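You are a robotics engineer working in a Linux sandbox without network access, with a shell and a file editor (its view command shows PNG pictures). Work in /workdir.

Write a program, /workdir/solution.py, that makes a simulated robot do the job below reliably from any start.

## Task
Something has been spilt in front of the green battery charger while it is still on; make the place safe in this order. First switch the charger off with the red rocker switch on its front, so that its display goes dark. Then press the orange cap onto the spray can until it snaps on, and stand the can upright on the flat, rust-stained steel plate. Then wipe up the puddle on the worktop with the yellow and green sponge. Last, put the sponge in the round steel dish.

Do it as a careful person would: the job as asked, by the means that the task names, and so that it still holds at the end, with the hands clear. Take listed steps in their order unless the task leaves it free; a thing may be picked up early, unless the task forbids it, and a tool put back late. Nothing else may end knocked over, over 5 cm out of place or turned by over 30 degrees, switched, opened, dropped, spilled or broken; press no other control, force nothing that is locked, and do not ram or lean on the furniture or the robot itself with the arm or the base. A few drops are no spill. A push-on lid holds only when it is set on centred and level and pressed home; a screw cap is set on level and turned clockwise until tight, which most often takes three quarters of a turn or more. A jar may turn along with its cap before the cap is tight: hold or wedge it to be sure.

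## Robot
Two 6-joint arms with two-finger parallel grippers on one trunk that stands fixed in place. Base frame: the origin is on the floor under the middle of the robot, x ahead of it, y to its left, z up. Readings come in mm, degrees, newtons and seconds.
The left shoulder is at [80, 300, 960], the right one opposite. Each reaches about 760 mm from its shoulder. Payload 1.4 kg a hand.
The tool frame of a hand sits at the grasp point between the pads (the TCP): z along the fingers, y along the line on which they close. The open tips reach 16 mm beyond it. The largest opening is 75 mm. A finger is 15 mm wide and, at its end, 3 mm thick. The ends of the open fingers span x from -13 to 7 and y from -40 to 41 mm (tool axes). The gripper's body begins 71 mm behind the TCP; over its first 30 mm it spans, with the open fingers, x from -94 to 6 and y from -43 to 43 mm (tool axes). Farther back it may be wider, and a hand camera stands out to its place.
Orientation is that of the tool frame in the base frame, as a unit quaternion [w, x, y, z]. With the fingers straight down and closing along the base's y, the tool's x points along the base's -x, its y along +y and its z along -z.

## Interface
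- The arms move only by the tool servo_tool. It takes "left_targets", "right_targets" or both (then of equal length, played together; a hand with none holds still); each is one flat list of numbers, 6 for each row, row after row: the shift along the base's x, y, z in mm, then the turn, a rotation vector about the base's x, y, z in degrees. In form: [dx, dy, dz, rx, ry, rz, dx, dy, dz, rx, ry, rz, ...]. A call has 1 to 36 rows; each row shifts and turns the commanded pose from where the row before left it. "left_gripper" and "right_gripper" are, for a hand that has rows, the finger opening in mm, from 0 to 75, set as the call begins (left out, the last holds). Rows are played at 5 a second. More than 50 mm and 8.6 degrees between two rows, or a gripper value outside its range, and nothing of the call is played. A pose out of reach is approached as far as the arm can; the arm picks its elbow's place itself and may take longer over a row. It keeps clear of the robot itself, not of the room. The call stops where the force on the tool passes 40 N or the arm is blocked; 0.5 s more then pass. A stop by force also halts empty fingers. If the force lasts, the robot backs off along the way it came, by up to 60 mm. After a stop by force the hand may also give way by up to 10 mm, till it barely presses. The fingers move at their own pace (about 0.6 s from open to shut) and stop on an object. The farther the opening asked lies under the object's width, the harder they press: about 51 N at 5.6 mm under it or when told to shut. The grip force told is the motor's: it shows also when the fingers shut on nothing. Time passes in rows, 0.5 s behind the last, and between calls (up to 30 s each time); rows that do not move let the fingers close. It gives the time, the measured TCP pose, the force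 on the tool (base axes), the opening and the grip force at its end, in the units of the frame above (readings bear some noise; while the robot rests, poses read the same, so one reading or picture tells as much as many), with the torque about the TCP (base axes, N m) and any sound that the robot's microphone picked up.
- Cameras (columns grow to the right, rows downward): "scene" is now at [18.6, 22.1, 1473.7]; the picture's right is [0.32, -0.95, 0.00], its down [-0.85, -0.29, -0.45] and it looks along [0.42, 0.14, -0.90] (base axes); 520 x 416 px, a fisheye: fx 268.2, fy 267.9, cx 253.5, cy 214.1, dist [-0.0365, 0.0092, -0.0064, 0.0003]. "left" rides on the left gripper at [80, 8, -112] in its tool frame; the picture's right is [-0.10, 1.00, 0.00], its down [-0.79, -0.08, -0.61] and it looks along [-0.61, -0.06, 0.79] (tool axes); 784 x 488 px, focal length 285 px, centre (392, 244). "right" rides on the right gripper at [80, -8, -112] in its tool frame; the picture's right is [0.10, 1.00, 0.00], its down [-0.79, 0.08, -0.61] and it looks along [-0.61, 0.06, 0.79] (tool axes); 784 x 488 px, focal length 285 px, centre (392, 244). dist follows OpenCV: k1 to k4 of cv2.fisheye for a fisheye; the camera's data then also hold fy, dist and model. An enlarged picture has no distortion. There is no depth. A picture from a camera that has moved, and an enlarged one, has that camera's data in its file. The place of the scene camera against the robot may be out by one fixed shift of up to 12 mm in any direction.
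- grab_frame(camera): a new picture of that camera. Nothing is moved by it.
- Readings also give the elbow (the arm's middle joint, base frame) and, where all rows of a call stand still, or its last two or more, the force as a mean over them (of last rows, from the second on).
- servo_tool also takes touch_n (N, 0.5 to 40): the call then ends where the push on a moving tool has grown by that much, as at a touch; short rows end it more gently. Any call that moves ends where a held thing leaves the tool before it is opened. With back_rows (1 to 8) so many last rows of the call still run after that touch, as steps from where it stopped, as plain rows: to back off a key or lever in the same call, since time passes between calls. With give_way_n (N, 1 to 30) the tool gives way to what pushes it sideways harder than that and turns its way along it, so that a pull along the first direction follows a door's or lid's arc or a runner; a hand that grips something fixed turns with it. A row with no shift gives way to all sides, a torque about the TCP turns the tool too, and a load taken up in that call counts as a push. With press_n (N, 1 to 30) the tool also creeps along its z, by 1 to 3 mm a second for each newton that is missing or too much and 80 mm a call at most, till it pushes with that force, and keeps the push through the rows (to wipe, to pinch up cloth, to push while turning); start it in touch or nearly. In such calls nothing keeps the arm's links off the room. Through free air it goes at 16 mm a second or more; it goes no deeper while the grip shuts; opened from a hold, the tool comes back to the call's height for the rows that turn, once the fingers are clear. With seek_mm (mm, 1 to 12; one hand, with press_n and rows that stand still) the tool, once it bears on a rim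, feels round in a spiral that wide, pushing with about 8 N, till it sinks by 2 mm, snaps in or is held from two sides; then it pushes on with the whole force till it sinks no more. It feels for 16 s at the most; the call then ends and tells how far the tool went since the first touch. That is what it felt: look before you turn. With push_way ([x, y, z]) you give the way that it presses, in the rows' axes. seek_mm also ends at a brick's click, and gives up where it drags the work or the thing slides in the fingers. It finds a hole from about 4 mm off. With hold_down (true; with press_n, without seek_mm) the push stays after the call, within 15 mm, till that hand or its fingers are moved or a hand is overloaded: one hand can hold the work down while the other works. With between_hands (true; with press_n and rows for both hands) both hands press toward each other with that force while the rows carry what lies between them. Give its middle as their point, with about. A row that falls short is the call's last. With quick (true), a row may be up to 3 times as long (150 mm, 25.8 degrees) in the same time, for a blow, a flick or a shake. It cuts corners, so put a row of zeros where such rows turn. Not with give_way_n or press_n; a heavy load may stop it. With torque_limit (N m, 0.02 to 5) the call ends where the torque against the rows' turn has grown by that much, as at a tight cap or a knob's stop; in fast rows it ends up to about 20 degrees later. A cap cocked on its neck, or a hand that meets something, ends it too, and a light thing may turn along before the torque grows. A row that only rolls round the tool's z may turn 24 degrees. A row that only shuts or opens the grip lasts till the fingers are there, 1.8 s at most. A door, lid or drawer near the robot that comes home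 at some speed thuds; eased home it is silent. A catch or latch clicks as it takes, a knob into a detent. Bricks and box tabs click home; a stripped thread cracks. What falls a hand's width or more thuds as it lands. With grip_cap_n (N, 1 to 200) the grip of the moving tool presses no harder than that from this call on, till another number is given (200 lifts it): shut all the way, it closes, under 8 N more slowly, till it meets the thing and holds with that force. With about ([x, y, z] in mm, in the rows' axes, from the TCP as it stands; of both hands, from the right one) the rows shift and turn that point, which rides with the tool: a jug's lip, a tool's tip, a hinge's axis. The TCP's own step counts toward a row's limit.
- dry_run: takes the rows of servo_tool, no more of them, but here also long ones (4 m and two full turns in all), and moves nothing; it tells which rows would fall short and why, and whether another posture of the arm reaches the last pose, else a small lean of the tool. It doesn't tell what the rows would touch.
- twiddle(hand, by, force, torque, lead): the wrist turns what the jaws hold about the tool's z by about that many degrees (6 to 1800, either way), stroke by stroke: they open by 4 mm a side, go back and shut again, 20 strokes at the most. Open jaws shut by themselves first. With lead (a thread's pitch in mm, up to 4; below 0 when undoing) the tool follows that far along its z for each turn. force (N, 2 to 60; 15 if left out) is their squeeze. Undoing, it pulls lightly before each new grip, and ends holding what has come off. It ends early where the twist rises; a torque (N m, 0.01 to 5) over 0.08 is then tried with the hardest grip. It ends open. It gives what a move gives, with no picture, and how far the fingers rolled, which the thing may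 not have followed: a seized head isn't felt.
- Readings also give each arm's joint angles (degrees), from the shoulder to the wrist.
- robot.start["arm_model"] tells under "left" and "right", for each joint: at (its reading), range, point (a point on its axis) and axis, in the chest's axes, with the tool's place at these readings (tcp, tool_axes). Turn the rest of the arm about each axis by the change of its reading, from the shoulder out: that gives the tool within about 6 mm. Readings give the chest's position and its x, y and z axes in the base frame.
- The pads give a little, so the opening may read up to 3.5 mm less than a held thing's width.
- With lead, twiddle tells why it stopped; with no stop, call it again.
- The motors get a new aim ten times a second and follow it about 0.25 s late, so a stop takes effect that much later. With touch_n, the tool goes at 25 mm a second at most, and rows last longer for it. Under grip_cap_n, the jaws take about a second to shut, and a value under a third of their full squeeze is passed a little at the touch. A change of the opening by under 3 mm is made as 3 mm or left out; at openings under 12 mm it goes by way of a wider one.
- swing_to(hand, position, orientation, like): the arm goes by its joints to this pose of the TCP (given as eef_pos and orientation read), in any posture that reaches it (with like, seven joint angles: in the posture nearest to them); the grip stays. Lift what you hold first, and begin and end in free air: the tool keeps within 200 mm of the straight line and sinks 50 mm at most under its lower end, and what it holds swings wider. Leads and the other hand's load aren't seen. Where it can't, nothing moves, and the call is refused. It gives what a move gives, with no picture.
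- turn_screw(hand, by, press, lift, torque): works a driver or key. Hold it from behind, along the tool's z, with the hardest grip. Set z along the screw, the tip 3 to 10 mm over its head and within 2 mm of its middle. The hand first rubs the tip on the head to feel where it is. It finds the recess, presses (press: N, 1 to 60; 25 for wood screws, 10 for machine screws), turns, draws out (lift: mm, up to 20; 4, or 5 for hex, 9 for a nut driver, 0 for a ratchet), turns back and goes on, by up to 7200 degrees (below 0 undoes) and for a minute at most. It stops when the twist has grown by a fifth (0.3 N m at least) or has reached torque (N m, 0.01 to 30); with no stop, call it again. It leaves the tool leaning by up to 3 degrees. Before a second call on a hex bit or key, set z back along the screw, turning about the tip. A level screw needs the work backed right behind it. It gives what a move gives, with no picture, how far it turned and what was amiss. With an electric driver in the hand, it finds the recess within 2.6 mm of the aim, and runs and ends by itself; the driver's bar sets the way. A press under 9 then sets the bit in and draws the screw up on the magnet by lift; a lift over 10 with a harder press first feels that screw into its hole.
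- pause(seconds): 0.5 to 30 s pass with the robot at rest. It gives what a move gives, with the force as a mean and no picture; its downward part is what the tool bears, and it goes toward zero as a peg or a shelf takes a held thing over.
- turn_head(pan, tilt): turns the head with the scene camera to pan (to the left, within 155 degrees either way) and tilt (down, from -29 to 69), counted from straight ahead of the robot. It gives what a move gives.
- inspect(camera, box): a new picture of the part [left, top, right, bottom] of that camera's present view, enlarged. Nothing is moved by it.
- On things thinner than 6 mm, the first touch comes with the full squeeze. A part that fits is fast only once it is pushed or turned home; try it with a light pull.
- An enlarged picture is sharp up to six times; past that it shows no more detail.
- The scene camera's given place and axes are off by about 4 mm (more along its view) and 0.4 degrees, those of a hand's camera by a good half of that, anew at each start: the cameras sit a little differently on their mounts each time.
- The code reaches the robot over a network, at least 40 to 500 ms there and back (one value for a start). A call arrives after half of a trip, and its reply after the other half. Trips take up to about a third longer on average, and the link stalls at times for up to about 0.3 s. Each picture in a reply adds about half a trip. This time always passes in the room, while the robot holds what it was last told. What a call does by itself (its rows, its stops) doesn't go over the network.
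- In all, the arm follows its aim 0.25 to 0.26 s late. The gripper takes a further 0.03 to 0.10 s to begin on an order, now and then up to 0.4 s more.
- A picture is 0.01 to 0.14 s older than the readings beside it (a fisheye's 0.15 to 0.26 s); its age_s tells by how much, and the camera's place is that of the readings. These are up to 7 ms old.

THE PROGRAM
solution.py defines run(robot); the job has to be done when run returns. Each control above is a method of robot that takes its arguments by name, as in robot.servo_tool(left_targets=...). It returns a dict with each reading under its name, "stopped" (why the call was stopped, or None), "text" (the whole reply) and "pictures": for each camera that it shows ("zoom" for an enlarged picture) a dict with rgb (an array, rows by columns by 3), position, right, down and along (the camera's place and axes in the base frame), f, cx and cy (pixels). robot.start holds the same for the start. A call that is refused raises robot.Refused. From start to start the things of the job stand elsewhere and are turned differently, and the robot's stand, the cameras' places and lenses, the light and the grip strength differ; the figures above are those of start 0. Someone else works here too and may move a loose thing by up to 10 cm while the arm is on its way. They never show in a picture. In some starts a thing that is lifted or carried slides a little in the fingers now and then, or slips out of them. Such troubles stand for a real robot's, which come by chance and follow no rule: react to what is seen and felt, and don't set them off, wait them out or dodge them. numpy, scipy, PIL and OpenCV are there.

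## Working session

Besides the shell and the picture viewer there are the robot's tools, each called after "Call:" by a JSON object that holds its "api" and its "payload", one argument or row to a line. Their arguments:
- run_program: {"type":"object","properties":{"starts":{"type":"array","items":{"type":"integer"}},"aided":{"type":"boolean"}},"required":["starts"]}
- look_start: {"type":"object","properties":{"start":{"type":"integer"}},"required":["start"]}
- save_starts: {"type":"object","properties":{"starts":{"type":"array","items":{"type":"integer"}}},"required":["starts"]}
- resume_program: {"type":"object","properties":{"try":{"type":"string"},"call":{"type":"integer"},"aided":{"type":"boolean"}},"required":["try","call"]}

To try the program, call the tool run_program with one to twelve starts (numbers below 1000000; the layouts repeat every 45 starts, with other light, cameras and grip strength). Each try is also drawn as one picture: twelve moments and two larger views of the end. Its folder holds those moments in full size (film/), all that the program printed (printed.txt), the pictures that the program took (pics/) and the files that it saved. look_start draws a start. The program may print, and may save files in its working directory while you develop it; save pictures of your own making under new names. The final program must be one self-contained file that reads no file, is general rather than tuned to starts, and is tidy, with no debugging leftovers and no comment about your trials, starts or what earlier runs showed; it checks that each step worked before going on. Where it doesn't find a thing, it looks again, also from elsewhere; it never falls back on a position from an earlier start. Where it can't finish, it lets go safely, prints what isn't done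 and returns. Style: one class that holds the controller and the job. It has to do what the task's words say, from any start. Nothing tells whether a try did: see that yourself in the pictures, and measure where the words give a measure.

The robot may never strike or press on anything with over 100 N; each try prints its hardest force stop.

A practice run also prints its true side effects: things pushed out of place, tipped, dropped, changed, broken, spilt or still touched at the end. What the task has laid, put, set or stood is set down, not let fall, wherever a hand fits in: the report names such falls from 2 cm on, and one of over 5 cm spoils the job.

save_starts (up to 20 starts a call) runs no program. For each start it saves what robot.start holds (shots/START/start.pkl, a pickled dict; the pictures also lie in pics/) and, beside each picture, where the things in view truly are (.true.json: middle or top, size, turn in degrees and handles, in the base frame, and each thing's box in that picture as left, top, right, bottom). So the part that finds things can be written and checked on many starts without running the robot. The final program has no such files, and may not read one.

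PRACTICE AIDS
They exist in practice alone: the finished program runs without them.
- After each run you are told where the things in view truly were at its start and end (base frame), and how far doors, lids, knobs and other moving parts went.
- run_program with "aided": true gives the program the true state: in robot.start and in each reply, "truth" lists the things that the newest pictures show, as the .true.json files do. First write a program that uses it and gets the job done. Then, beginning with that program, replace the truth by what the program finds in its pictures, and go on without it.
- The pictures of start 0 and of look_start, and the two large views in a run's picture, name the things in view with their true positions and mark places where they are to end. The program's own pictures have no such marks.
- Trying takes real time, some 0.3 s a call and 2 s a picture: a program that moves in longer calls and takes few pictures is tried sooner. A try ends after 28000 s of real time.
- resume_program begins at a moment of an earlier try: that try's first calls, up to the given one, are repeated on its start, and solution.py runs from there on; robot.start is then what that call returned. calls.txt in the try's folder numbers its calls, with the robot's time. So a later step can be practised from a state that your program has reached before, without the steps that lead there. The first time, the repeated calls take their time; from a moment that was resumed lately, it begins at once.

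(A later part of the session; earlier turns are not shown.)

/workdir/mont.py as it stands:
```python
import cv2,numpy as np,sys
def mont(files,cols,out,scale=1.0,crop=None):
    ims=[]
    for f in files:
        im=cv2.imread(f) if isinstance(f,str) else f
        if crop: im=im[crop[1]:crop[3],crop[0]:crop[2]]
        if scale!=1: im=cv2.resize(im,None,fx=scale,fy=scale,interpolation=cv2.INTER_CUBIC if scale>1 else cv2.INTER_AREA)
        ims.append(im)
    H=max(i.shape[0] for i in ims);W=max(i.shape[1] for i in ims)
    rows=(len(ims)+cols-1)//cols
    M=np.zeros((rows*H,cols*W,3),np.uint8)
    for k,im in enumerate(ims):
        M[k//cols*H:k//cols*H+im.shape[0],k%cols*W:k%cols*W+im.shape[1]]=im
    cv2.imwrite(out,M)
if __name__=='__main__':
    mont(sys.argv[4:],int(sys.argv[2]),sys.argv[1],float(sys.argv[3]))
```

View /workdir/v/m1.png

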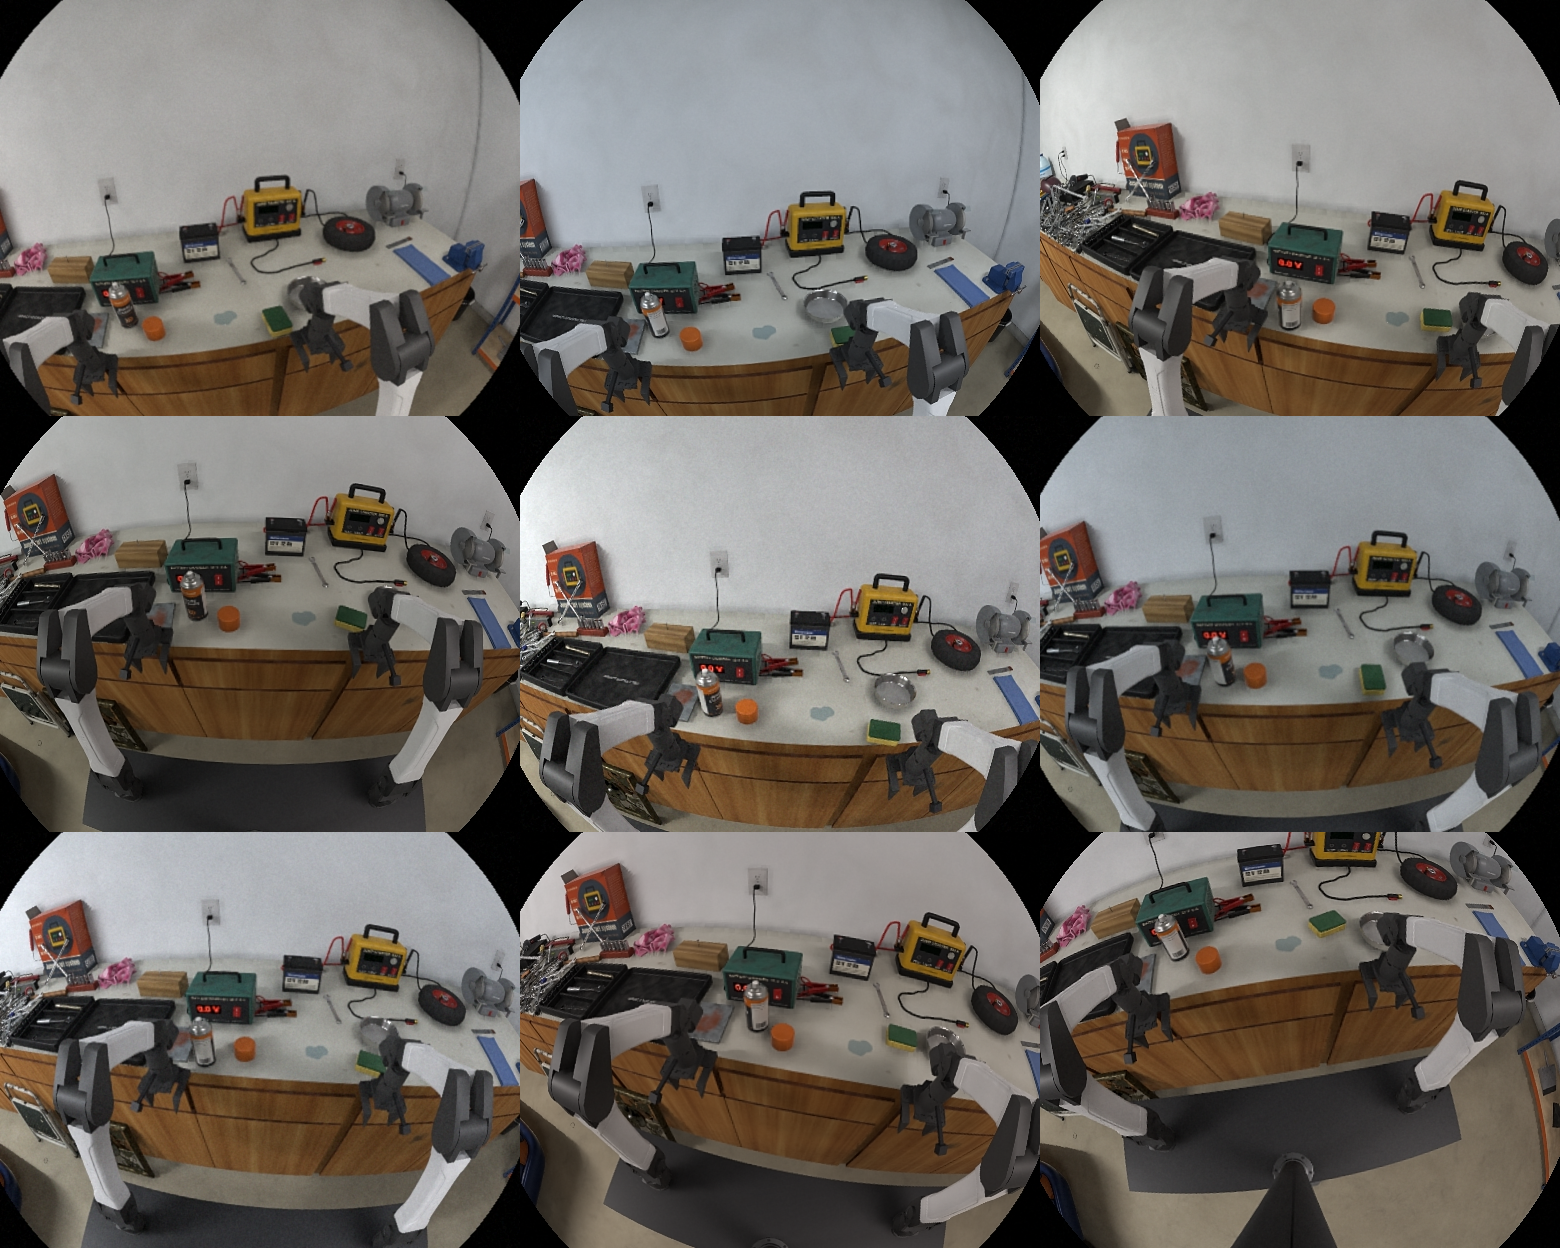

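View /workdir/v/m2.png

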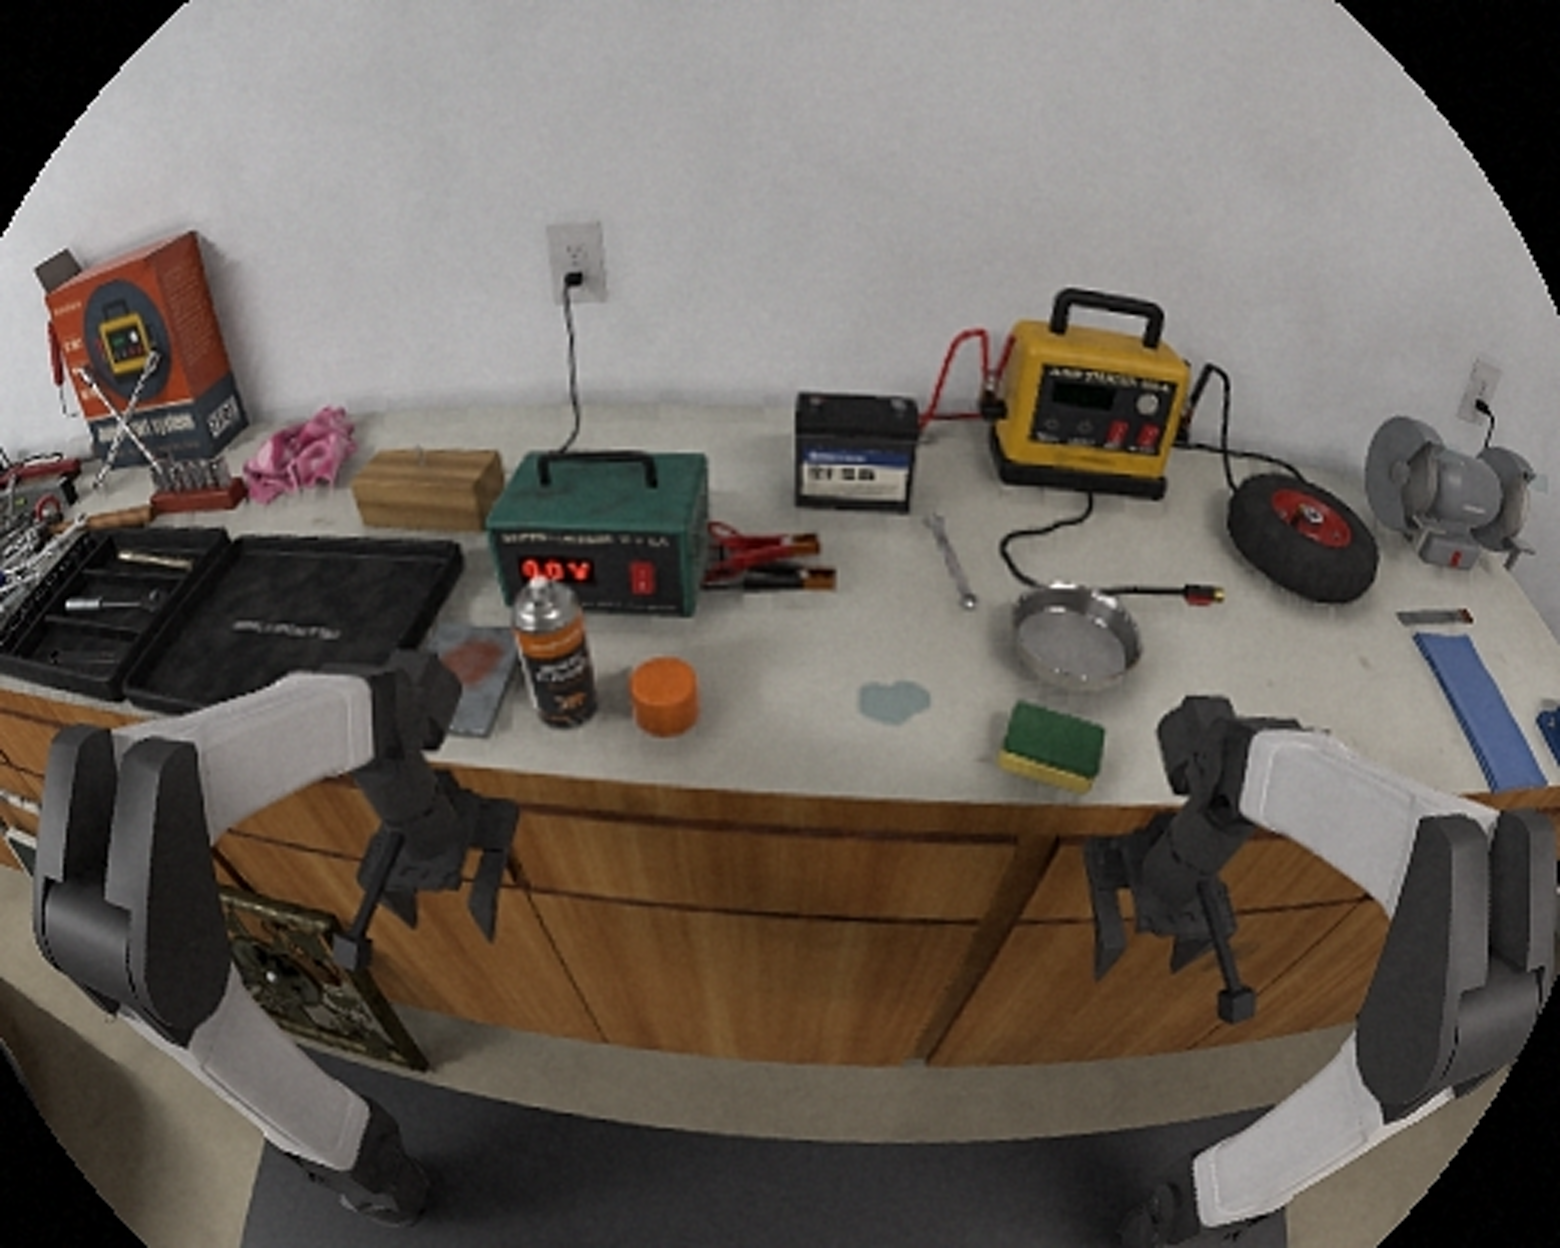

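```bash
cd /workdir; cat > tab2.py <<'E'
import json,pickle,numpy as np
names={}
for i in range(0,45):
    t=json.load(open(f'shots/{i}/pics/000_scene.true.json'))['things']
    d={x['name']:x for x in t}
    for x in t: names.setdefault(x['name'],(i,x))
    c=np.array(d['sponge']['corners'])[:,:2]
    e=[c[1]-c[0],c[2]-c[1]]; e.sort(key=np.linalg.norm)
    yaw=(np.degrees(np.arctan2(e[1][1],e[1][0]))+90)%180-90
    sp=np.array(d['sponge']['centre'][:2]);rad=np.degrees(np.arctan2(sp[1]+300,sp[0]-60))
    sw=np.array(d['charger switch']['centre'][:2])
    print(i,'sp',sp,'long yaw %.0f rel %.0f'%(yaw,(yaw-rad+90)%180-90),np.round(np.linalg.norm(e,axis=1)),'dish-sp',np.array(d['steel parts dish']['centre'][:2])-sp,'can-sw',np.array(d['brake cleaner can']['centre'][:2])-sw, 'plate-can',np.array(d['steel plate']['centre'][:2])-np.array(d['brake cleaner can']['centre'][:2]))
for n,(i,x) in names.items(): print(i,n,x.get('centre'),x.get('size'))
E
python3 tab2.py
```

```text
0 sp [ 512. -203.] long yaw 86 rel 74 [60. 90.] dish-sp [152. -98.] can-sw [-123.   69.] plate-can [ 24. 116.]
1 sp [ 510. -319.] long yaw 56 rel 59 [60. 90.] dish-sp [150.  39.] can-sw [-109.   62.] plate-can [-20. 138.]
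2 sp [ 565. -226.] long yaw 4 rel -5 [60. 90.] dish-sp [  77. -137.] can-sw [-63.  50.] plate-can [-36. 135.]
3 sp [ 546. -320.] long yaw 86 rel 88 [59. 89.] dish-sp [141.  27.] can-sw [-70.  71.] plate-can [-29. 114.]
4 sp [ 519. -225.] long yaw -83 rel 88 [61. 90.] dish-sp [162. -80.] can-sw [-146.   73.] plate-can [ 47. 112.]
5 sp [ 505. -207.] long yaw -25 rel -36 [60. 89.] dish-sp [ 160. -171.] can-sw [-125.   51.] plate-can [ 16. 125.]
6 sp [ 574. -253.] long yaw -90 rel 85 [60. 90.] dish-sp [   2. -157.] can-sw [-168.   45.] plate-can [ 69. 140.]
7 sp [ 458. -275.] long yaw -88 rel 88 [59. 90.] dish-sp [  67. -142.] can-sw [-95.  70.] plate-can [  4. 127.]
8 sp [ 505. -228.] long yaw 4 rel -5 [59. 89.] dish-sp [  89. -129.] can-sw [-71.  60.] plate-can [-28. 125.]
9 sp [ 566. -275.] long yaw 68 rel 65 [61. 90.] dish-sp [  68. -165.] can-sw [-82.  60.] plate-can [-40. 128.]
10 sp [ 540. -207.] long yaw -55 rel -66 [60. 90.] dish-sp [   7. -154.] can-sw [-162.   56.] plate-can [ 63. 129.]
11 sp [ 606. -261.] long yaw 75 rel 70 [60. 90.] dish-sp [   6. -163.] can-sw [-167.   74.] plate-can [ 68. 111.]
12 sp [ 506. -172.] long yaw -89 rel 75 [60. 89.] dish-sp [159. -97.] can-sw [-158.   56.] plate-can [ 59. 129.]
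13 sp [ 493. -257.] long yaw 77 rel 71 [61. 90.] dish-sp [162. -69.] can-sw [-110.   68.] plate-can [ 11. 117.]
14 sp [ 528. -247.] long yaw -4 rel -10 [60. 90.] dish-sp [ 106. -169.] can-sw [-116.   51.] plate-can [ 17. 134.]
15 sp [ 575. -263.] long yaw 71 rel 67 [60. 90.] dish-sp [136. -54.] can-sw [-100.   81.] plate-can [-28. 113.]
16 sp [ 578. -299.] long yaw 70 rel 70 [59. 89.] dish-sp [137. -57.] can-sw [-156.   74.] plate-can [ 57. 111.]
17 sp [ 533. -204.] long yaw -85 rel 84 [60. 89.] dish-sp [134. -69.] can-sw [-50.  61.] plate-can [-49. 124.]
18 sp [ 584. -261.] long yaw 84 rel 80 [59. 90.] dish-sp [ -12. -152.] can-sw [-72.  43.] plate-can [-21. 144.]
19 sp [ 535. -265.] long yaw 69 rel 65 [60. 89.] dish-sp [  86. -163.] can-sw [-99.  54.] plate-can [  0. 131.]
20 sp [ 518. -276.] long yaw 21 rel 18 [60. 90.] dish-sp [142.  -4.] can-sw [-115.   51.] plate-can [ 16. 134.]
21 sp [ 555. -202.] long yaw 69 rel 58 [60. 90.] dish-sp [ 155. -138.] can-sw [-93.  60.] plate-can [ -6. 125.]
22 sp [ 582. -204.] long yaw -69 rel -80 [60. 90.] dish-sp [ -55. -156.] can-sw [-48.  58.] plate-can [-55. 137.]
23 sp [ 515. -325.] long yaw -90 rel -87 [60. 90.] dish-sp [145.  45.] can-sw [-162.   52.] plate-can [ 63. 133.]
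24 sp [ 517. -231.] long yaw 70 rel 62 [59. 89.] dish-sp [143. -49.] can-sw [-122.   60.] plate-can [ 23. 125.]
25 sp [ 460. -276.] long yaw 36 rel 33 [60. 89.] dish-sp [150.  -4.] can-sw [-67.  75.] plate-can [-32. 110.]
26 sp [ 533. -220.] long yaw -11 rel -21 [60. 90.] dish-sp [  73. -137.] can-sw [-79.  78.] plate-can [-52. 121.]
27 sp [ 695. -236.] long yaw -41 rel -47 [60. 89.] dish-sp [ -20. -154.] can-sw [-67.  67.] plate-can [-32. 118.]
28 sp [ 636. -168.] long yaw 1 rel -12 [60. 89.] dish-sp [ -23. -143.] can-sw [-67.  55.] plate-can [-76. 130.]
29 sp [ 505. -302.] long yaw 23 rel 23 [60. 89.] dish-sp [155.  22.] can-sw [-77.  43.] plate-can [-22. 142.]
30 sp [ 519. -221.] long yaw 7 rel -3 [59. 90.] dish-sp [141. -59.] can-sw [-81.  56.] plate-can [-38. 133.]
31 sp [ 530. -220.] long yaw 0 rel -10 [60. 90.] dish-sp [  85. -143.] can-sw [-162.   59.] plate-can [ 63. 126.]
32 sp [ 611. -200.] long yaw 6 rel -5 [59. 90.] dish-sp [  14. -203.] can-sw [-159.   41.] plate-can [ 50. 118.]
33 sp [ 485. -329.] long yaw -85 rel -81 [60. 89.] dish-sp [125.  49.] can-sw [-57.  61.] plate-can [-42. 124.]
34 sp [ 502. -238.] long yaw 12 rel 4 [60. 89.] dish-sp [ 148. -119.] can-sw [-93.  66.] plate-can [ -6. 119.]
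35 sp [ 544. -125.] long yaw -82 rel 78 [61. 89.] dish-sp [  46. -156.] can-sw [-52.  54.] plate-can [-47. 131.]
36 sp [ 462. -217.] long yaw -23 rel -35 [60. 89.] dish-sp [148. -63.] can-sw [-78.  79.] plate-can [-21. 106.]
37 sp [ 570. -177.] long yaw 0 rel -14 [60. 90.] dish-sp [  78. -182.] can-sw [-83.  74.] plate-can [-33. 108.]
38 sp [ 503. -195.] long yaw -10 rel -23 [60. 89.] dish-sp [ 136. -182.] can-sw [-75.  60.] plate-can [-24. 133.]
39 sp [ 473. -359.] long yaw 77 rel 85 [61. 90.] dish-sp [137.  29.] can-sw [-74.  47.] plate-can [-25. 138.]
40 sp [ 570. -209.] long yaw -58 rel -68 [59. 90.] dish-sp [ 141. -145.] can-sw [-61.  69.] plate-can [-38. 116.]
41 sp [ 571. -195.] long yaw -86 rel 82 [60. 90.] dish-sp [ 115. -152.] can-sw [-104.   55.] plate-can [  5. 130.]
42 sp [ 566. -246.] long yaw 71 rel 65 [60. 90.] dish-sp [144. -34.] can-sw [-134.   68.] plate-can [ 35. 117.]
43 sp [ 545. -323.] long yaw -82 rel -79 [60. 90.] dish-sp [169.  19.] can-sw [-158.   81.] plate-can [ 59. 104.]
44 sp [ 551. -305.] long yaw -55 rel -55 [60. 90.] dish-sp [159.  25.] can-sw [-158.   72.] plate-can [ 59. 113.]
0 charger switch [669.0, 180.0, 979.0] None
0 brake cleaner can [546.0, 249.0, 991.0] [66.0, 66.0, 162.0]
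0 steel plate [570.0, 365.0, 916.0] [150.0, 110.0, 12.0]
0 sponge [512.0, -203.0, 926.0] None
0 steel parts dish [664.0, -301.0, 931.0] [150.0, 146.0, 42.0]
0 lid [550.0, 140.0, 933.0] [66.0, 66.0, 46.0]
0 eighth drawer [660.0, -505.0, 757.0] None
1 battery charger [750.0, 240.0, 997.0] [220.0, 150.0, 173.0]
1 seventh drawer [660.0, 49.0, 757.0] None
1 red charger lead [767.0, 187.0, 921.0] None
1 black charger lead [780.0, 236.0, 915.0] None
1 socket case lid [621.0, 634.0, 920.0] None
1 sixth drawer [660.0, 580.0, 757.0] None
1 black charger clamp [755.0, 33.0, 919.0] [48.0, 18.0, 106.0]
4 air chuck [775.0, -492.0, 919.0] [26.0, 20.0, 55.0]
4 13 mm wrench [816.0, -160.0, 914.0] [183.0, 27.0, 7.0]
4 air hose [841.0, -325.0, 916.0] None
17 red charger clamp [785.0, 102.0, 937.0] [48.0, 18.0, 106.0]
```

```bash
cd /workdir; mkdir -p dev; cat > dev/base.py <<'E'
import numpy as np, cv2, pickle, time
from scipy.spatial.transform import Rotation as Rot

def tool_axes(az, tilt, roll=0.0):
    """fingers lean forward by tilt (deg from straight down) toward azimuth az"""
    down=np.diag([-1.0,1.0,-1.0])
    return Rot.from_euler('z',az,degrees=True).as_matrix()@Rot.from_euler('y',-tilt,degrees=True).as_matrix()@down@Rot.from_euler('z',roll,degrees=True).as_matrix()

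def ik(hand,p,R):
    side=1 if hand=='left' else -1
    W=np.asarray(p,float)+R@np.array([-44.0,0,-166.4])
    d=W[:2]-[60,300*side]
    a=np.arctan2(d[1],d[0]); er=np.array([np.cos(a),np.sin(a),0]); et=np.array([-np.sin(a),np.cos(a),0]); up=np.array([0,0,1.0])
    z=R[:,2]
    j5=np.degrees(np.arcsin(np.clip(z@et,-1,1)))
    pitch=np.arctan2(z@er,z[2])
    l4=er*np.sin(pitch)+up*np.cos(pitch)
    J4=W-74*l4
    S=np.array([60,300*side,960.0])+20*er
    r,h=(J4-S)@er,J4[2]-960
    D=np.hypot(r,h)
    c=np.clip((264**2+D*D-252.2**2)/(2*264*D),-1,1)
    j2=np.arctan2(r,h)-np.arccos(c)
    E=S+264*(er*np.sin(j2)+up*np.cos(j2))
    fa=np.arctan2((J4-E)@er,(J4-E)[2])
    j3=np.degrees(fa-j2)+13.76
    j4=(np.degrees(pitch-fa)-13.76+180)%360-180
    x0=np.cross(et,l4)
    j6=np.degrees(np.arctan2(np.cross(x0,R[:,0])@z,x0@R[:,0]))
    return dict(D=D,q=np.array([np.degrees(a),np.degrees(j2),j3,j4,j5,j6]),E=E,J4=J4,W=W,S=S)

class X:
    def __init__(s,robot):
        s.r=robot; s.last=robot.start; s.log=[]
        s.cmd={h:s.pose(h) for h in('left','right')}
    def pose(s,h):
        q=s.last[h+'_orientation']
        return np.array(s.last[h+'_eef_pos'],float),Rot.from_quat([q[1],q[2],q[3],q[0]]).as_matrix()
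    def rows(s,h,p,R,step=30,turn=7,n=None):
        p0,R0=s.cmd[h]
        rv=Rot.from_matrix(R@R0.T).as_rotvec(degrees=True); d=np.asarray(p,float)-p0
        if n is None: n=int(max(1,np.ceil(np.linalg.norm(d)/step),np.ceil(np.linalg.norm(rv)/turn)))
        return n,[float(v) for v in np.r_[d/n,rv/n]]*n
    def go(s,h,p,R,step=30,turn=7,**kw):
        n,rows=s.rows(h,p,R,step,turn)
        t=time.time()
        s.last=s.r.servo_tool(**{h+'_targets':rows},**kw)
        s.cmd[h]=(np.array(p,float),R)
        s.rep(h,'go %.1fs'%(time.time()-t))
        if s.last['stopped']: s.cmd[h]=s.pose(h)
        return s.last
    def rep(s,h,tag=''):
        pp,RR=s.pose(h); p,R=s.cmd[h]
        print(tag,h,'t',s.last['time'],'cmd',np.round(p,1),'err',np.round(pp-p,1),np.round(Rot.from_matrix(RR@R.T).as_rotvec(degrees=True),1),'F',s.last[h+'_wrist_force'],'op',s.last[h+'_opening'],s.last[h+'_grip_force'],s.last['stopped'],s.last.get('sound',''),list(s.last.get('pictures',{})))
    def grab(s,cam,tag):
        o=s.r.grab_frame(camera=cam); s.log.append((tag,o)); return o
    def zoom(s,cam,box,tag):
        o=s.r.inspect(camera=cam,box=[int(b) for b in box]); s.log.append((tag,o)); return o
    def save(s):
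        pickle.dump(s.log,open('log.pkl','wb'))

def project(pic,P):
    v=np.asarray(P,float)-pic['position']
    c=np.stack([v@pic['right'],v@pic['down'],v@pic['along']],-1)
    if pic.get('model')=='fisheye':
        r=np.hypot(c[...,0],c[...,1]); t=np.arctan2(r,c[...,2]); k=pic['dist']
        td=t*(1+k[0]*t**2+k[1]*t**4+k[2]*t**6+k[3]*t**8)/np.maximum(r,1e-9)
        return np.stack([pic['cx']+pic['f']*td*c[...,0],pic['cy']+pic['fy']*td*c[...,1]],-1)
    return np.stack([pic['cx']+pic['f']*c[...,0]/c[...,2],pic['cy']+pic.get('fy',pic['f'])*c[...,1]/c[...,2]],-1)
E
cat > dev/e1.py <<'E'
def run(robot):
    x=X(robot)
    print(robot.start.keys())
    for h,sd in(('left',1),('right',-1)):
        p,R=x.pose(h)
        x.go(h,[270,300*sd,1000],tool_axes(0,10))
        x.go(h,[300,480*sd,1120],tool_axes(35*sd,55))
        print(x.last[h+'_joint angles'],np.round(ik(h,*x.pose(h))['q'],1))
    print(x.last['text'])
    x.last=robot.turn_head(pan=0,tilt=45); x.log.append(('head',x.last))
    print(x.last['text'],list(x.last['pictures']))
    o=x.grab('scene','scene'); pic=o['pictures']['scene']
    print(o.keys())
    T={t['name']:t for t in o['truth']} if isinstance(o['truth'],list) else o['truth']
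    print(T.keys())
    for n,r in(('charger switch',22),('brake cleaner can',45),('steel plate',45),('sponge',45),('steel parts dish',45)):
        u,v=project(pic,T[n]['centre'])
        o=x.zoom('scene',[u-r,v-r,u+r,v+r],n)
        print({k:(v if k!='rgb' else v.shape) for k,v in o['pictures']['zoom'].items()})
    sw=np.array(T['charger switch']['centre']); lid=np.array(T['lid']['centre']);can=np.array(T['brake cleaner can']['centre'])
    x.go('left',[380,200,1120],tool_axes(-10,55))
    x.grab('left','l1')
    x.go('left',[430,150,1020],tool_axes(-10,55))
    x.grab('left','l2')
    x.go('right',[380,-150,1080],tool_axes(70,55))
    x.grab('right','r1')
    o=x.grab('scene','s2'); u,v=project(o['pictures']['scene'],[380,150,1060])
    x.zoom('scene',[u-70,v-70,u+70,v+70],'hand')
    x.go('left',[430,150,1020],tool_axes(-10,55),left_gripper=0)
    x.go('left',[430,150,1020],tool_axes(-10,55))
    x.grab('left','l3');x.grab('right','r2')
    x.zoom('scene',[u-70,v-70,u+70,v+70],'hand')
    x.save()
E
cat dev/base.py dev/e1.py > solution.py
```

```text
(no output)
```

Call:
{"api": "run_program", "payload": {
  "starts": [0],
  "aided": true
}}

```text
start 0: the program crashed; ended at 10 s after 11 calls; force stops 0; side effects: sponge was laid on the spill, not wiped over it; picture: runs/005_start0/film.png
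truly, at the start (base frame, mm): charger switch middle [669.0, 180.0, 979.0], turned to 12.0 degrees (shut -12.0, open 12.0); brake cleaner can middle [546.0, 249.0, 991.0], turned -34.0 degrees; steel plate middle [570.0, 365.0, 916.0], turned 0.0 degrees; sponge middle [512.0, -203.0, 926.0]; steel parts dish middle [664.0, -301.0, 931.0], turned -100.0 degrees; lid middle [550.0, 140.0, 933.0], turned -90.0 degrees; eighth drawer middle [660.0, -505.0, 757.0], slid to 0.0 (shut 0.0, open 420.0)
truly, at the end (base frame, mm): charger switch middle [669.0, 180.0, 979.0], turned to 12.0 degrees (shut -12.0, open 12.0); brake cleaner can middle [546.0, 249.0, 991.0], turned -34.0 degrees; steel plate middle [570.0, 365.0, 916.0], turned 0.0 degrees; sponge middle [512.0, -203.0, 926.0]; steel parts dish middle [664.0, -301.0, 931.0], turned -100.0 degrees; socket case lid middle [621.0, 634.0, 920.0], turned to -0.0 degrees (shut 180.0, open 0.0)
truly, parts that move: charger switch turns from -12 (shut) to 12 (open) degrees: 12 at the start, 12 to 12 on the way, 12 at the end; eighth drawer slides from 0 (shut) to 420 (open) mm: 0 at the start, 0 to 0 on the way, 0 at the end; socket case lid turns from 180 (shut) to 0 (open) degrees: -0 at the start, -0 to -0 on the way, -0 at the end
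.8]
right_eef_pos: [298.3, -479.0, 1117.7]
right_orientation: [0.435, 0.264, 0.849, -0.141]
right_wrist_force: [1.4, 0.2, 1.6]
right_wrist_torque: [-0.01, 0.09, -0.02]
right_opening: 74.9
right_grip_force: 0.2
right_joint angles: [-37.8, -27.8, 0.0, 108.3, 45.2, 87.9, -2.2]
right_elbow: [-22.2, -236.9, 1192.9]
chest position: [-0.1, -0.2, 960.0]
chest axes: [[1.0, 0.0, 0.0], [0.0, 1.0, 0.0], [0.0, 0.0, 1.0]]
head pan, tilt: [0.0, 45.0] []
dict_keys(['stopped', 'text', 'taken', 'truth', 'pictures'])
dict_keys(['charger switch', 'brake cleaner can', 'steel plate', 'sponge', 'steel parts dish', 'socket case lid'])
{'position': array([  44.7,    0. , 1499.7]), 'right': array([ 1.e-04, -1.e+00,  0.e+00]), 'down': array([-7.069e-01, -1.000e-04, -7.074e-01]), 'along': array([ 7.074e-01,  1.000e-04, -7.069e-01]), 'f': 1939.9, 'cx': 697.7, 'cy': 442.5, 'age_s': 0.242, 'rgb': (520, 520, 3)}
{'position': array([  44.7,    0. , 1499.7]), 'right': array([ 1.e-04, -1.e+00,  0.e+00]), 'down': array([-7.069e-01, -1.000e-04, -7.074e-01]), 'along': array([ 7.074e-01,  1.000e-04, -7.069e-01]), 'f': 1315.4, 'cx': 745.2, 'cy': 248.9, 'age_s': 0.225, 'rgb': (520, 520, 3)}
{'position': array([  44.7,    0. , 1499.7]), 'right': array([ 1.e-04, -1.e+00,  0.e+00]), 'down': array([-7.069e-01, -1.000e-04, -7.074e-01]), 'along': array([ 7.074e-01,  1.000e-04, -7.069e-01]), 'f': 1182.0, 'cx': 843.8, 'cy': 190.8, 'age_s': 0.241, 'rgb': (520, 520, 3)}
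{'position': array([  44.7,    0. , 1499.7]), 'right': array([ 1.e-04, -1.e+00,  0.e+00]), 'down': array([-7.069e-01, -1.000e-04, -7.074e-01]), 'along': array([ 7.074e-01,  1.000e-04, -7.069e-01]), 'f': 1360.2, 'cx': -135.1, 'cy': 112.6, 'age_s': 0.217, 'rgb': (520, 520, 3)}
{'position': array([  44.7,    0. , 1499.7]), 'right': array([ 1.e-04, -1.e+00,  0.e+00]), 'down': array([-7.069e-01, -1.000e-04, -7.074e-01]), 'along': array([ 7.074e-01,  1.000e-04, -7.069e-01]), 'f': 1300.5, 'cx': -228.2, 'cy': 321.7, 'age_s': 0.234, 'rgb': (520, 520, 3)}
Traceback (most recent call last):
  File "solution.py", line 89, in run
    sw=np.array(T['charger switch']['centre']); lid=np.array(T['lid']['centre']);can=np.array(T['brake cleaner can']['centre'])
                                                             ~^^^^^^^
KeyError: 'lid'
```

```bash
cd /workdir; ls runs/005_start0 runs/005_start0/pics; head -c 2500 runs/005_start0/printed.txt; cat runs/005_start0/calls.txt | cut -c1-200; python3 mont.py v/m1.png 3 1 runs/005_start0/pics/*.png
```

```text
runs/005_start0:
calls.txt
film
film.png
pics
printed.txt
solution.py

runs/005_start0/pics:
000_left.json
000_left.png
000_right.json
000_right.png
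000_scene.json
000_scene.png
007_scene.json
007_scene.png
008_zoom.json
008_zoom.png
009_zoom.json
009_zoom.png
010_zoom.json
010_zoom.png
011_zoom.json
011_zoom.png
012_zoom.json
012_zoom.png
dict_keys(['stopped', 'text', 'time', 'left_eef_pos', 'left_orientation', 'left_wrist_force', 'left_wrist_torque', 'left_opening', 'left_grip_force', 'left_joint angles', 'left_elbow', 'right_eef_pos', 'right_orientation', 'right_wrist_force', 'right_wrist_torque', 'right_opening', 'right_grip_force', 'right_joint angles', 'right_elbow', 'chest position', 'chest axes', 'head pan, tilt', 'truth', 'pictures', 'arm_model'])
go 1.0s left t 1.6 cmd [ 270.  300. 1000.] err [-0.8  0.3 -4.1] [0.  0.5 0. ] F [-0.3, 0.1, -3.0] op 74.9 0.0 None  []
go 1.2s left t 4.0 cmd [ 300.  480. 1120.] err [-1.3 -0.6 -4.3] [-0.3  0.8 -0.2] F [1.4, -0.8, -1.7] op 74.9 0.0 None  []
[-38.0, -27.7, 0.0, 108.5, 45.0, 87.5, -2.1] [ 38.  -27.7 108.5  45.1  -2.5   2.1]
go 0.8s right t 5.6 cmd [ 270. -300. 1000.] err [-0.7 -0.4 -3.9] [0.  0.4 0. ] F [-0.4, -0.5, -2.4] op 74.9 0.1 None  []
go 1.8s right t 8.0 cmd [ 300. -480. 1120.] err [-1.5  1.2 -2.3] [-0.2  0.9  0.3] F [1.2, 1.5, 1.6] op 74.9 0.1 None  []
[-37.7, -27.8, 0.0, 108.3, 45.2, 87.9, -2.2] [-37.7 -27.8 108.2  45.2   2.   -2.2]
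time: 8.0
left_eef_pos: [298.6, 479.5, 1115.9]
left_orientation: [0.434, -0.266, 0.85, 0.138]
left_wrist_force: [0.6, -0.7, -0.1]
left_wrist_torque: [0.01, 0.08, -0.01]
left_opening: 74.9
left_grip_force: 0.1
left_joint angles: [-38.0, -27.7, 0.0, 108.5, 45.0, 87.5, -2.1]
left_elbow: [-21.0, 237.0, 1193.8]
right_eef_pos: [298.5, -478.8, 1117.7]
right_orientation: [0.435, 0.263, 0.85, -0.141]
right_wrist_force: [1.2, 1.5, 1.6]
right_wrist_torque: [0.02, 0.09, -0.06]
right_opening: 74.9
right_grip_force: 0.1
right_joint angles: [-37.7, -27.8, 0.0, 108.3, 45.2, 87.9, -2.2]
right_elbow: [-22.2, -236.9, 1192.9]
right joints allow a turn about the tool's z of: [120.0, -120.0]
chest position: [-0.1, -0.2, 960.0]
chest axes: [[1.0, 0.0, 0.0], [0.0, 1.0, 0.0], [0.0, 0.0, 1.0]]
head pan, tilt: [18.9, 63.6]
time: 9.3
left_eef_pos: [298.6, 479.6, 1115.9]
left_orientation: [0.434, -0.266, 0.85, 0.138]
left_wrist_force: [0.6, -1.2, -0.5]
left_wrist_torque: [0.02, 0.03, 0.04]
left_opening: 74.9
left_grip_force: 0.0
left_joint angles: [-38.0, -27.7, 0.0, 108.5, 45.0, 87.5, -2.1]
left_elbow: [-21.0, 237.0, 1193.8]
right_eef_pos: [298.3, -479.0, 1117.7]
right_orientation: [0.435, 0.264, 0.849, -0.141]
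right_wrist_force: [1.4, 0.2, 1.6]
right_wrist_torque: [-0.01, 0.09, -0.02]
right_opening: 74.9
right_grip_force: 0.2
right_joint angles: [-37.8, -27.8, 0.0, 108.3, 45.2, 87.9, -2.2]
right_elbow: [-22.2, -236.9, 1192.9]
che1 1.6 s servo_tool
2 4.0 s servo_tool
3 5.6 s servo_tool
4 8.0 s servo_tool
5 9.3 s turn_head
6 9.4 s grab_frame
7 9.5 s inspect
8 9.7 s inspect
9 9.8 s inspect
10 10.0 s inspect
11 10.2 s inspect
```

View /workdir/v/m1.png

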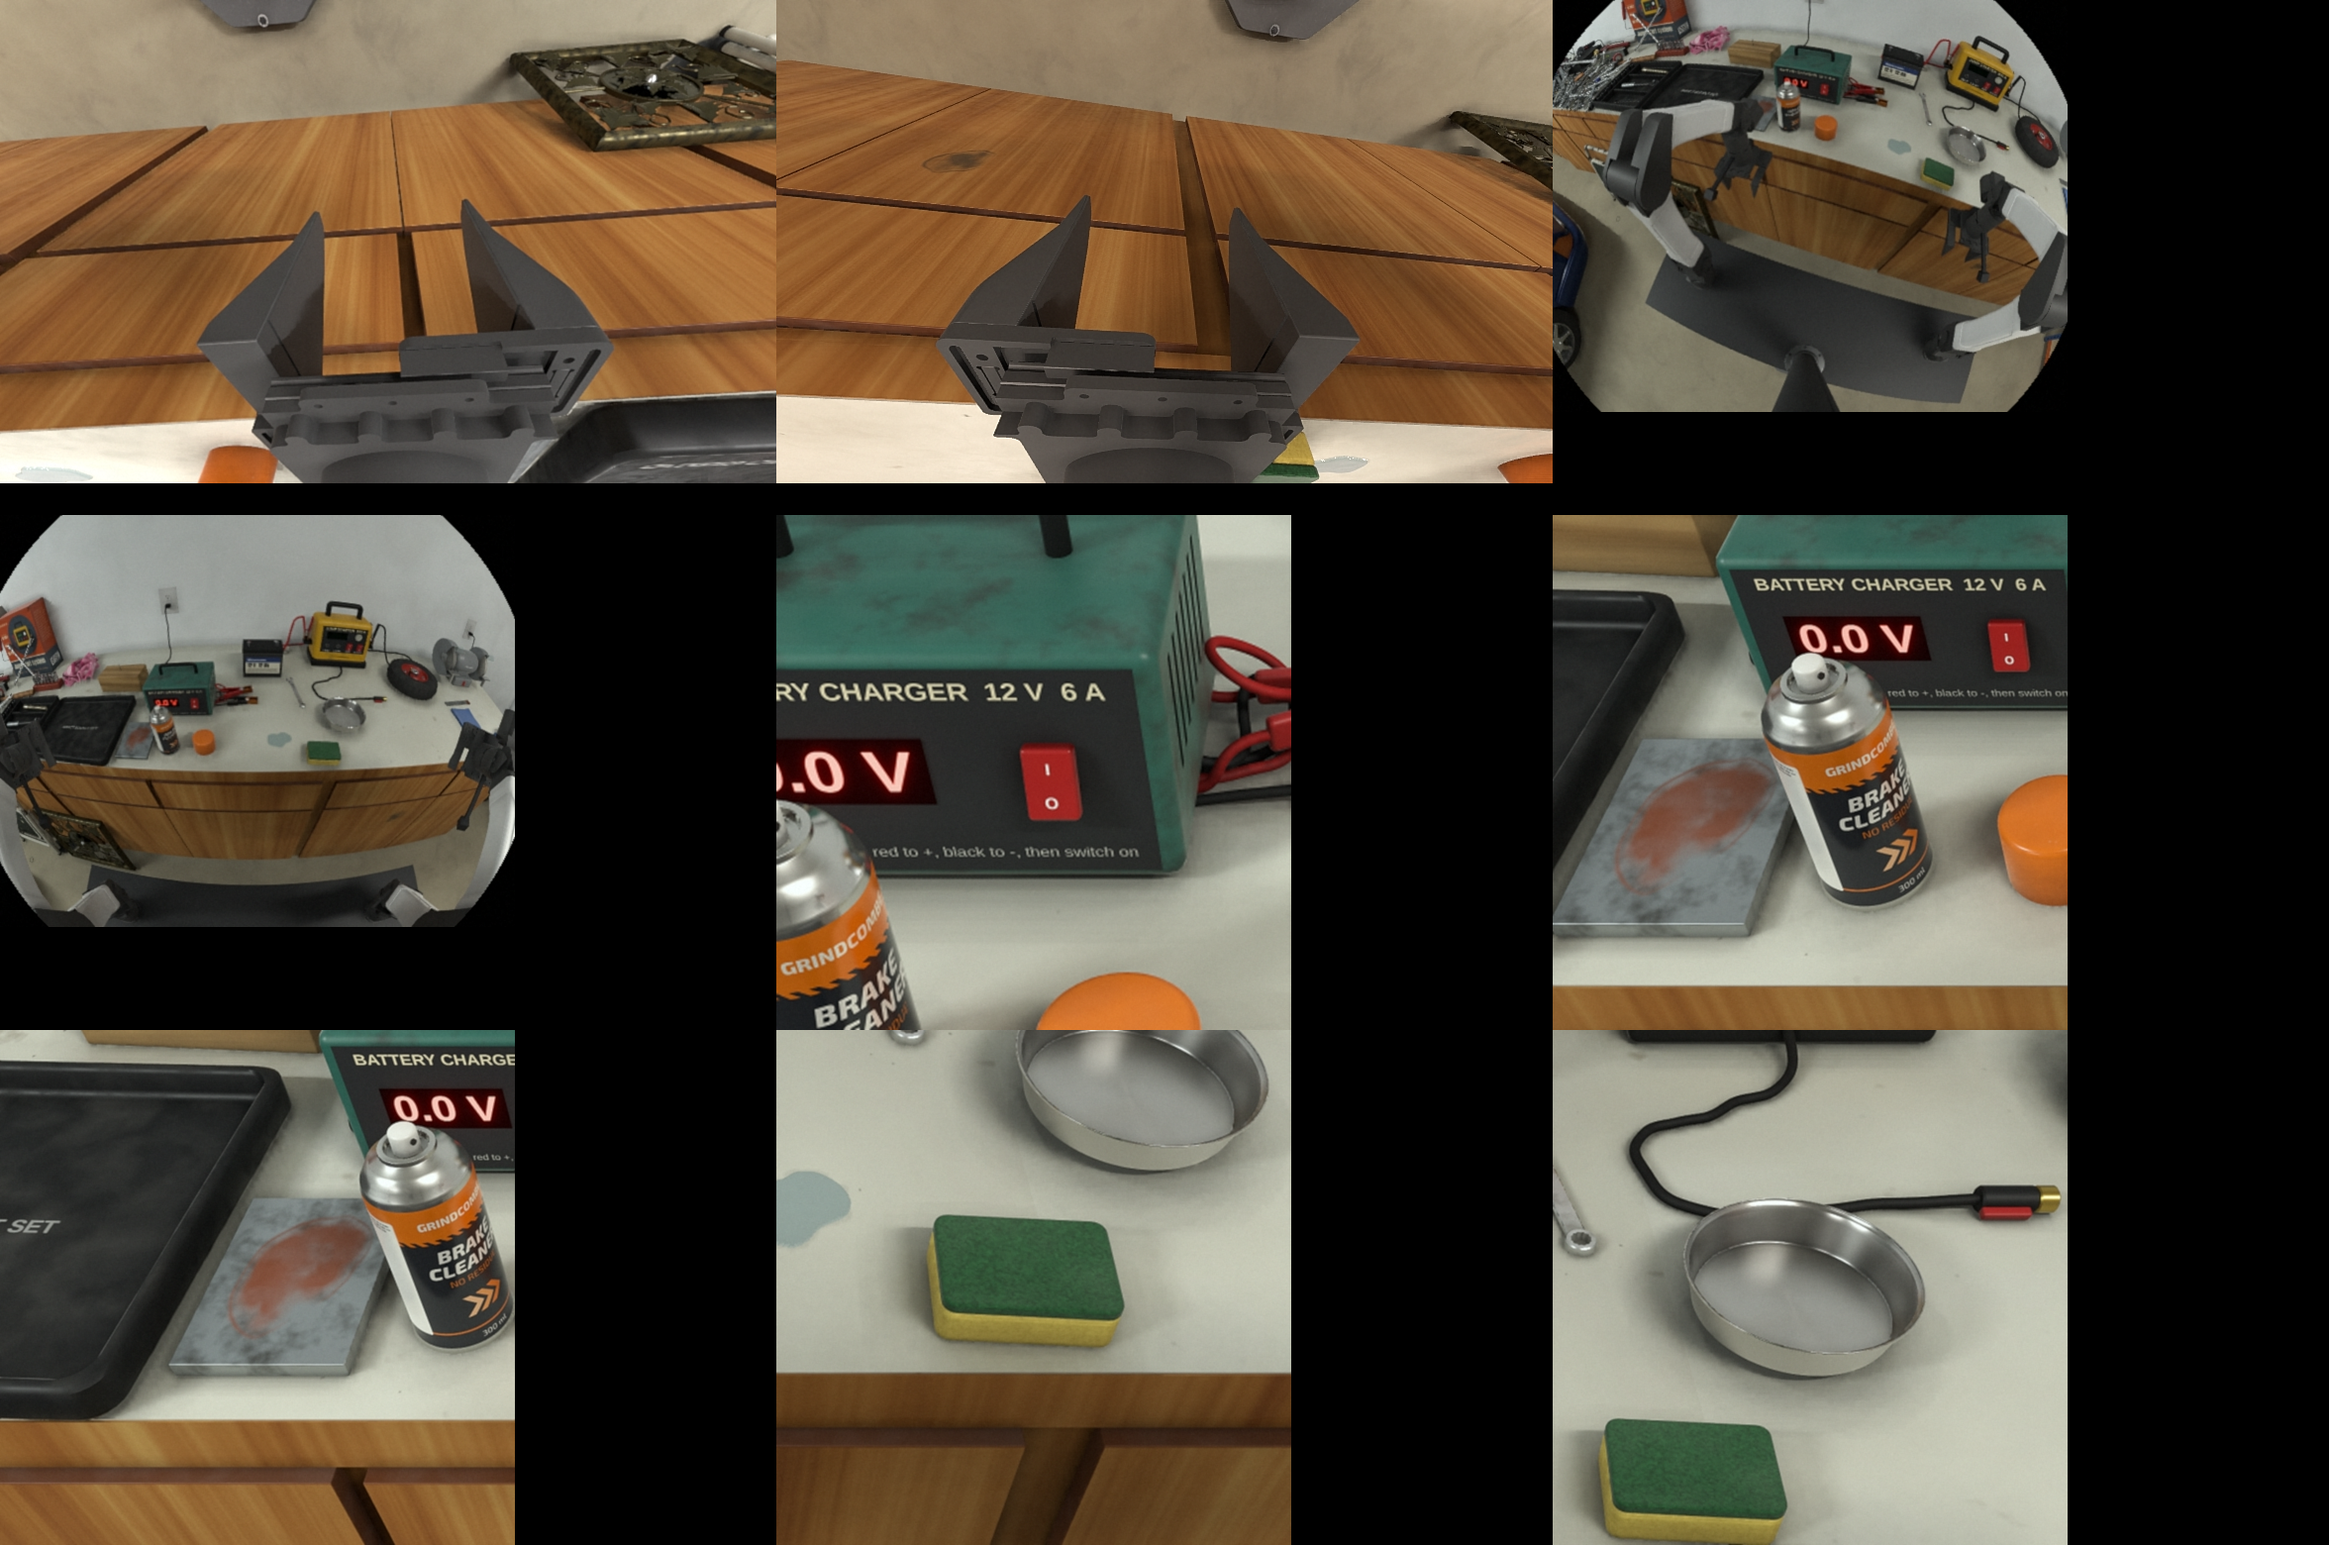

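```bash
cd /workdir; cat > dev/e1.py <<'E'
def run(robot):
    x=X(robot)
    for h,sd in(('left',1),('right',-1)):
        x.go(h,[270,300*sd,1000],tool_axes(0,10))
        x.go(h,[300,480*sd,1120],tool_axes(35*sd,55))
    x.last=robot.turn_head(pan=0,tilt=45)
    o=x.grab('scene','scene'); pic=o['pictures']['scene']
    x.go('left',[380,200,1120],tool_axes(-10,55))
    x.grab('left','l1')
    x.go('left',[430,150,1020],tool_axes(-10,55))
    x.grab('left','l2')
    x.go('right',[380,-150,1080],tool_axes(70,55))
    x.grab('right','r1')
    o=x.grab('scene','s2'); u,v=project(o['pictures']['scene'],[380,150,1060])
    x.zoom('scene',[u-70,v-70,u+70,v+70],'hand')
    x.go('left',[430,150,1020],tool_axes(-10,55),left_gripper=0)
    x.go('left',[430,150,1020],tool_axes(-10,55))
    x.grab('left','l3');o=x.grab('right','r2')
    x.zoom('scene',[u-70,v-70,u+70,v+70],'hand')
    u,v=project(o['pictures']['right'],[360,160,1060])
    x.zoom('right',[u-140,v-100,u+140,v+100],'hand')
    x.save()
E
cat dev/base.py dev/e1.py > solution.py
```

```text
(no output)
```

Call:
{"api": "run_program", "payload": {
  "starts": [0],
  "aided": true
}}

```text
start 0: the program ran to its end; ended at 21 s after 20 calls; force stops 0; side effects: sponge was laid on the spill, not wiped over it; picture: runs/006_start0/film.png
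truly, at the start (base frame, mm): charger switch middle [669.0, 180.0, 979.0], turned to 12.0 degrees (shut -12.0, open 12.0); brake cleaner can middle [546.0, 249.0, 991.0], turned -34.0 degrees; steel plate middle [570.0, 365.0, 916.0], turned 0.0 degrees; sponge middle [512.0, -203.0, 926.0]; steel parts dish middle [664.0, -301.0, 931.0], turned -100.0 degrees; lid middle [550.0, 140.0, 933.0], turned -90.0 degrees; eighth drawer middle [660.0, -505.0, 757.0], slid to 0.0 (shut 0.0, open 420.0)
truly, at the end (base frame, mm): charger switch middle [669.0, 180.0, 979.0], turned to 12.0 degrees (shut -12.0, open 12.0); brake cleaner can middle [546.0, 249.0, 991.0], turned -34.0 degrees; steel plate middle [570.0, 365.0, 916.0], turned 0.0 degrees; sponge middle [512.0, -203.0, 926.0]; steel parts dish middle [664.0, -301.0, 931.0], turned -100.0 degrees; lid middle [550.0, 140.0, 933.0], turned -90.0 degrees; battery charger middle [750.0, 240.0, 997.0], turned -90.0 degrees; red charger lead middle [767.0, 187.0, 921.0]; black charger clamp middle [755.0, 33.0, 919.0], turned 180.0 degrees; seventh drawer middle [660.0, 49.0, 757.0], slid to 0.0 (shut 0.0, open 420.0); red charger clamp middle [785.0, 52.0, 937.0], turned -167.0 degrees; black charger lead middle [780.0, 236.0, 915.0]
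truly, parts that move: charger switch turns from -12 (shut) to 12 (open) degrees: 12 at the start, 12 to 12 on the way, 12 at the end; eighth drawer slides from 0 (shut) to 420 (open) mm: 0 at the start, 0 to 0 on the way, 0 at the end; socket case lid turns from 180 (shut) to 0 (open) degrees: -0 at the start, -0 to -0 on the way, -0 at the end; seventh drawer slides from 0 (shut) to 420 (open) mm: 0 at the start, 0 to 0 on the way, 0 at the end
go 1.0s left t 1.6 cmd [ 270.  300. 1000.] err [-1.2  0.3 -4. ] [0.  0.6 0. ] F [-0.9, -0.4, -3.6] op 74.9 0.0 None  []
go 1.3s left t 4.0 cmd [ 300.  480. 1120.] err [-0.4 -0.5 -5. ] [-0.1  1.  -0.2] F [0.7, -0.8, -3.5] op 74.9 0.0 None  []
go 0.8s right t 5.6 cmd [ 270. -300. 1000.] err [-0.7 -0.7 -3.9] [0.  0.4 0. ] F [-0.8, -0.7, -1.9] op 74.9 0.0 None  []
go 1.6s right t 8.0 cmd [ 300. -480. 1120.] err [-1.4  1.  -2.2] [-0.2  0.9  0.3] F [1.6, 1.8, 1.1] op 74.9 0.1 None  []
go 1.2s left t 12.0 cmd [ 380.  200. 1120.] err [-2.5  2.9 -3.7] [0.3 0.5 0.2] F [1.4, -1.3, 2.0] op 74.9 0.0 None  []
go 0.8s left t 13.8 cmd [ 430.  150. 1020.] err [-0.6  0.8  4.4] [-0.3 -0.6 -0.2] F [-0.1, 0.4, 2.7] op 74.9 0.0 None  []
go 1.6s right t 17.7 cmd [ 380. -150. 1080.] err [-0.6 -2.4 -2.4] [-0.3 -0.3 -0.6] F [-3.9, -0.8, -4.0] op 74.9 0.1 None  []
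go 0.5s left t 19.4 cmd [ 430.  150. 1020.] err [-0.6  0.7  2.8] [-0.2 -0.4 -0.2] F [-1.4, 1.5, -0.2] op 0.0 38.7 None  []
go 0.4s left t 20.2 cmd [ 430.  150. 1020.] err [-0.7  0.7  2.7] [-0.2 -0.4 -0.2] F [-1.7, 0.6, -0.6] op 0.0 38.1 None  []
```

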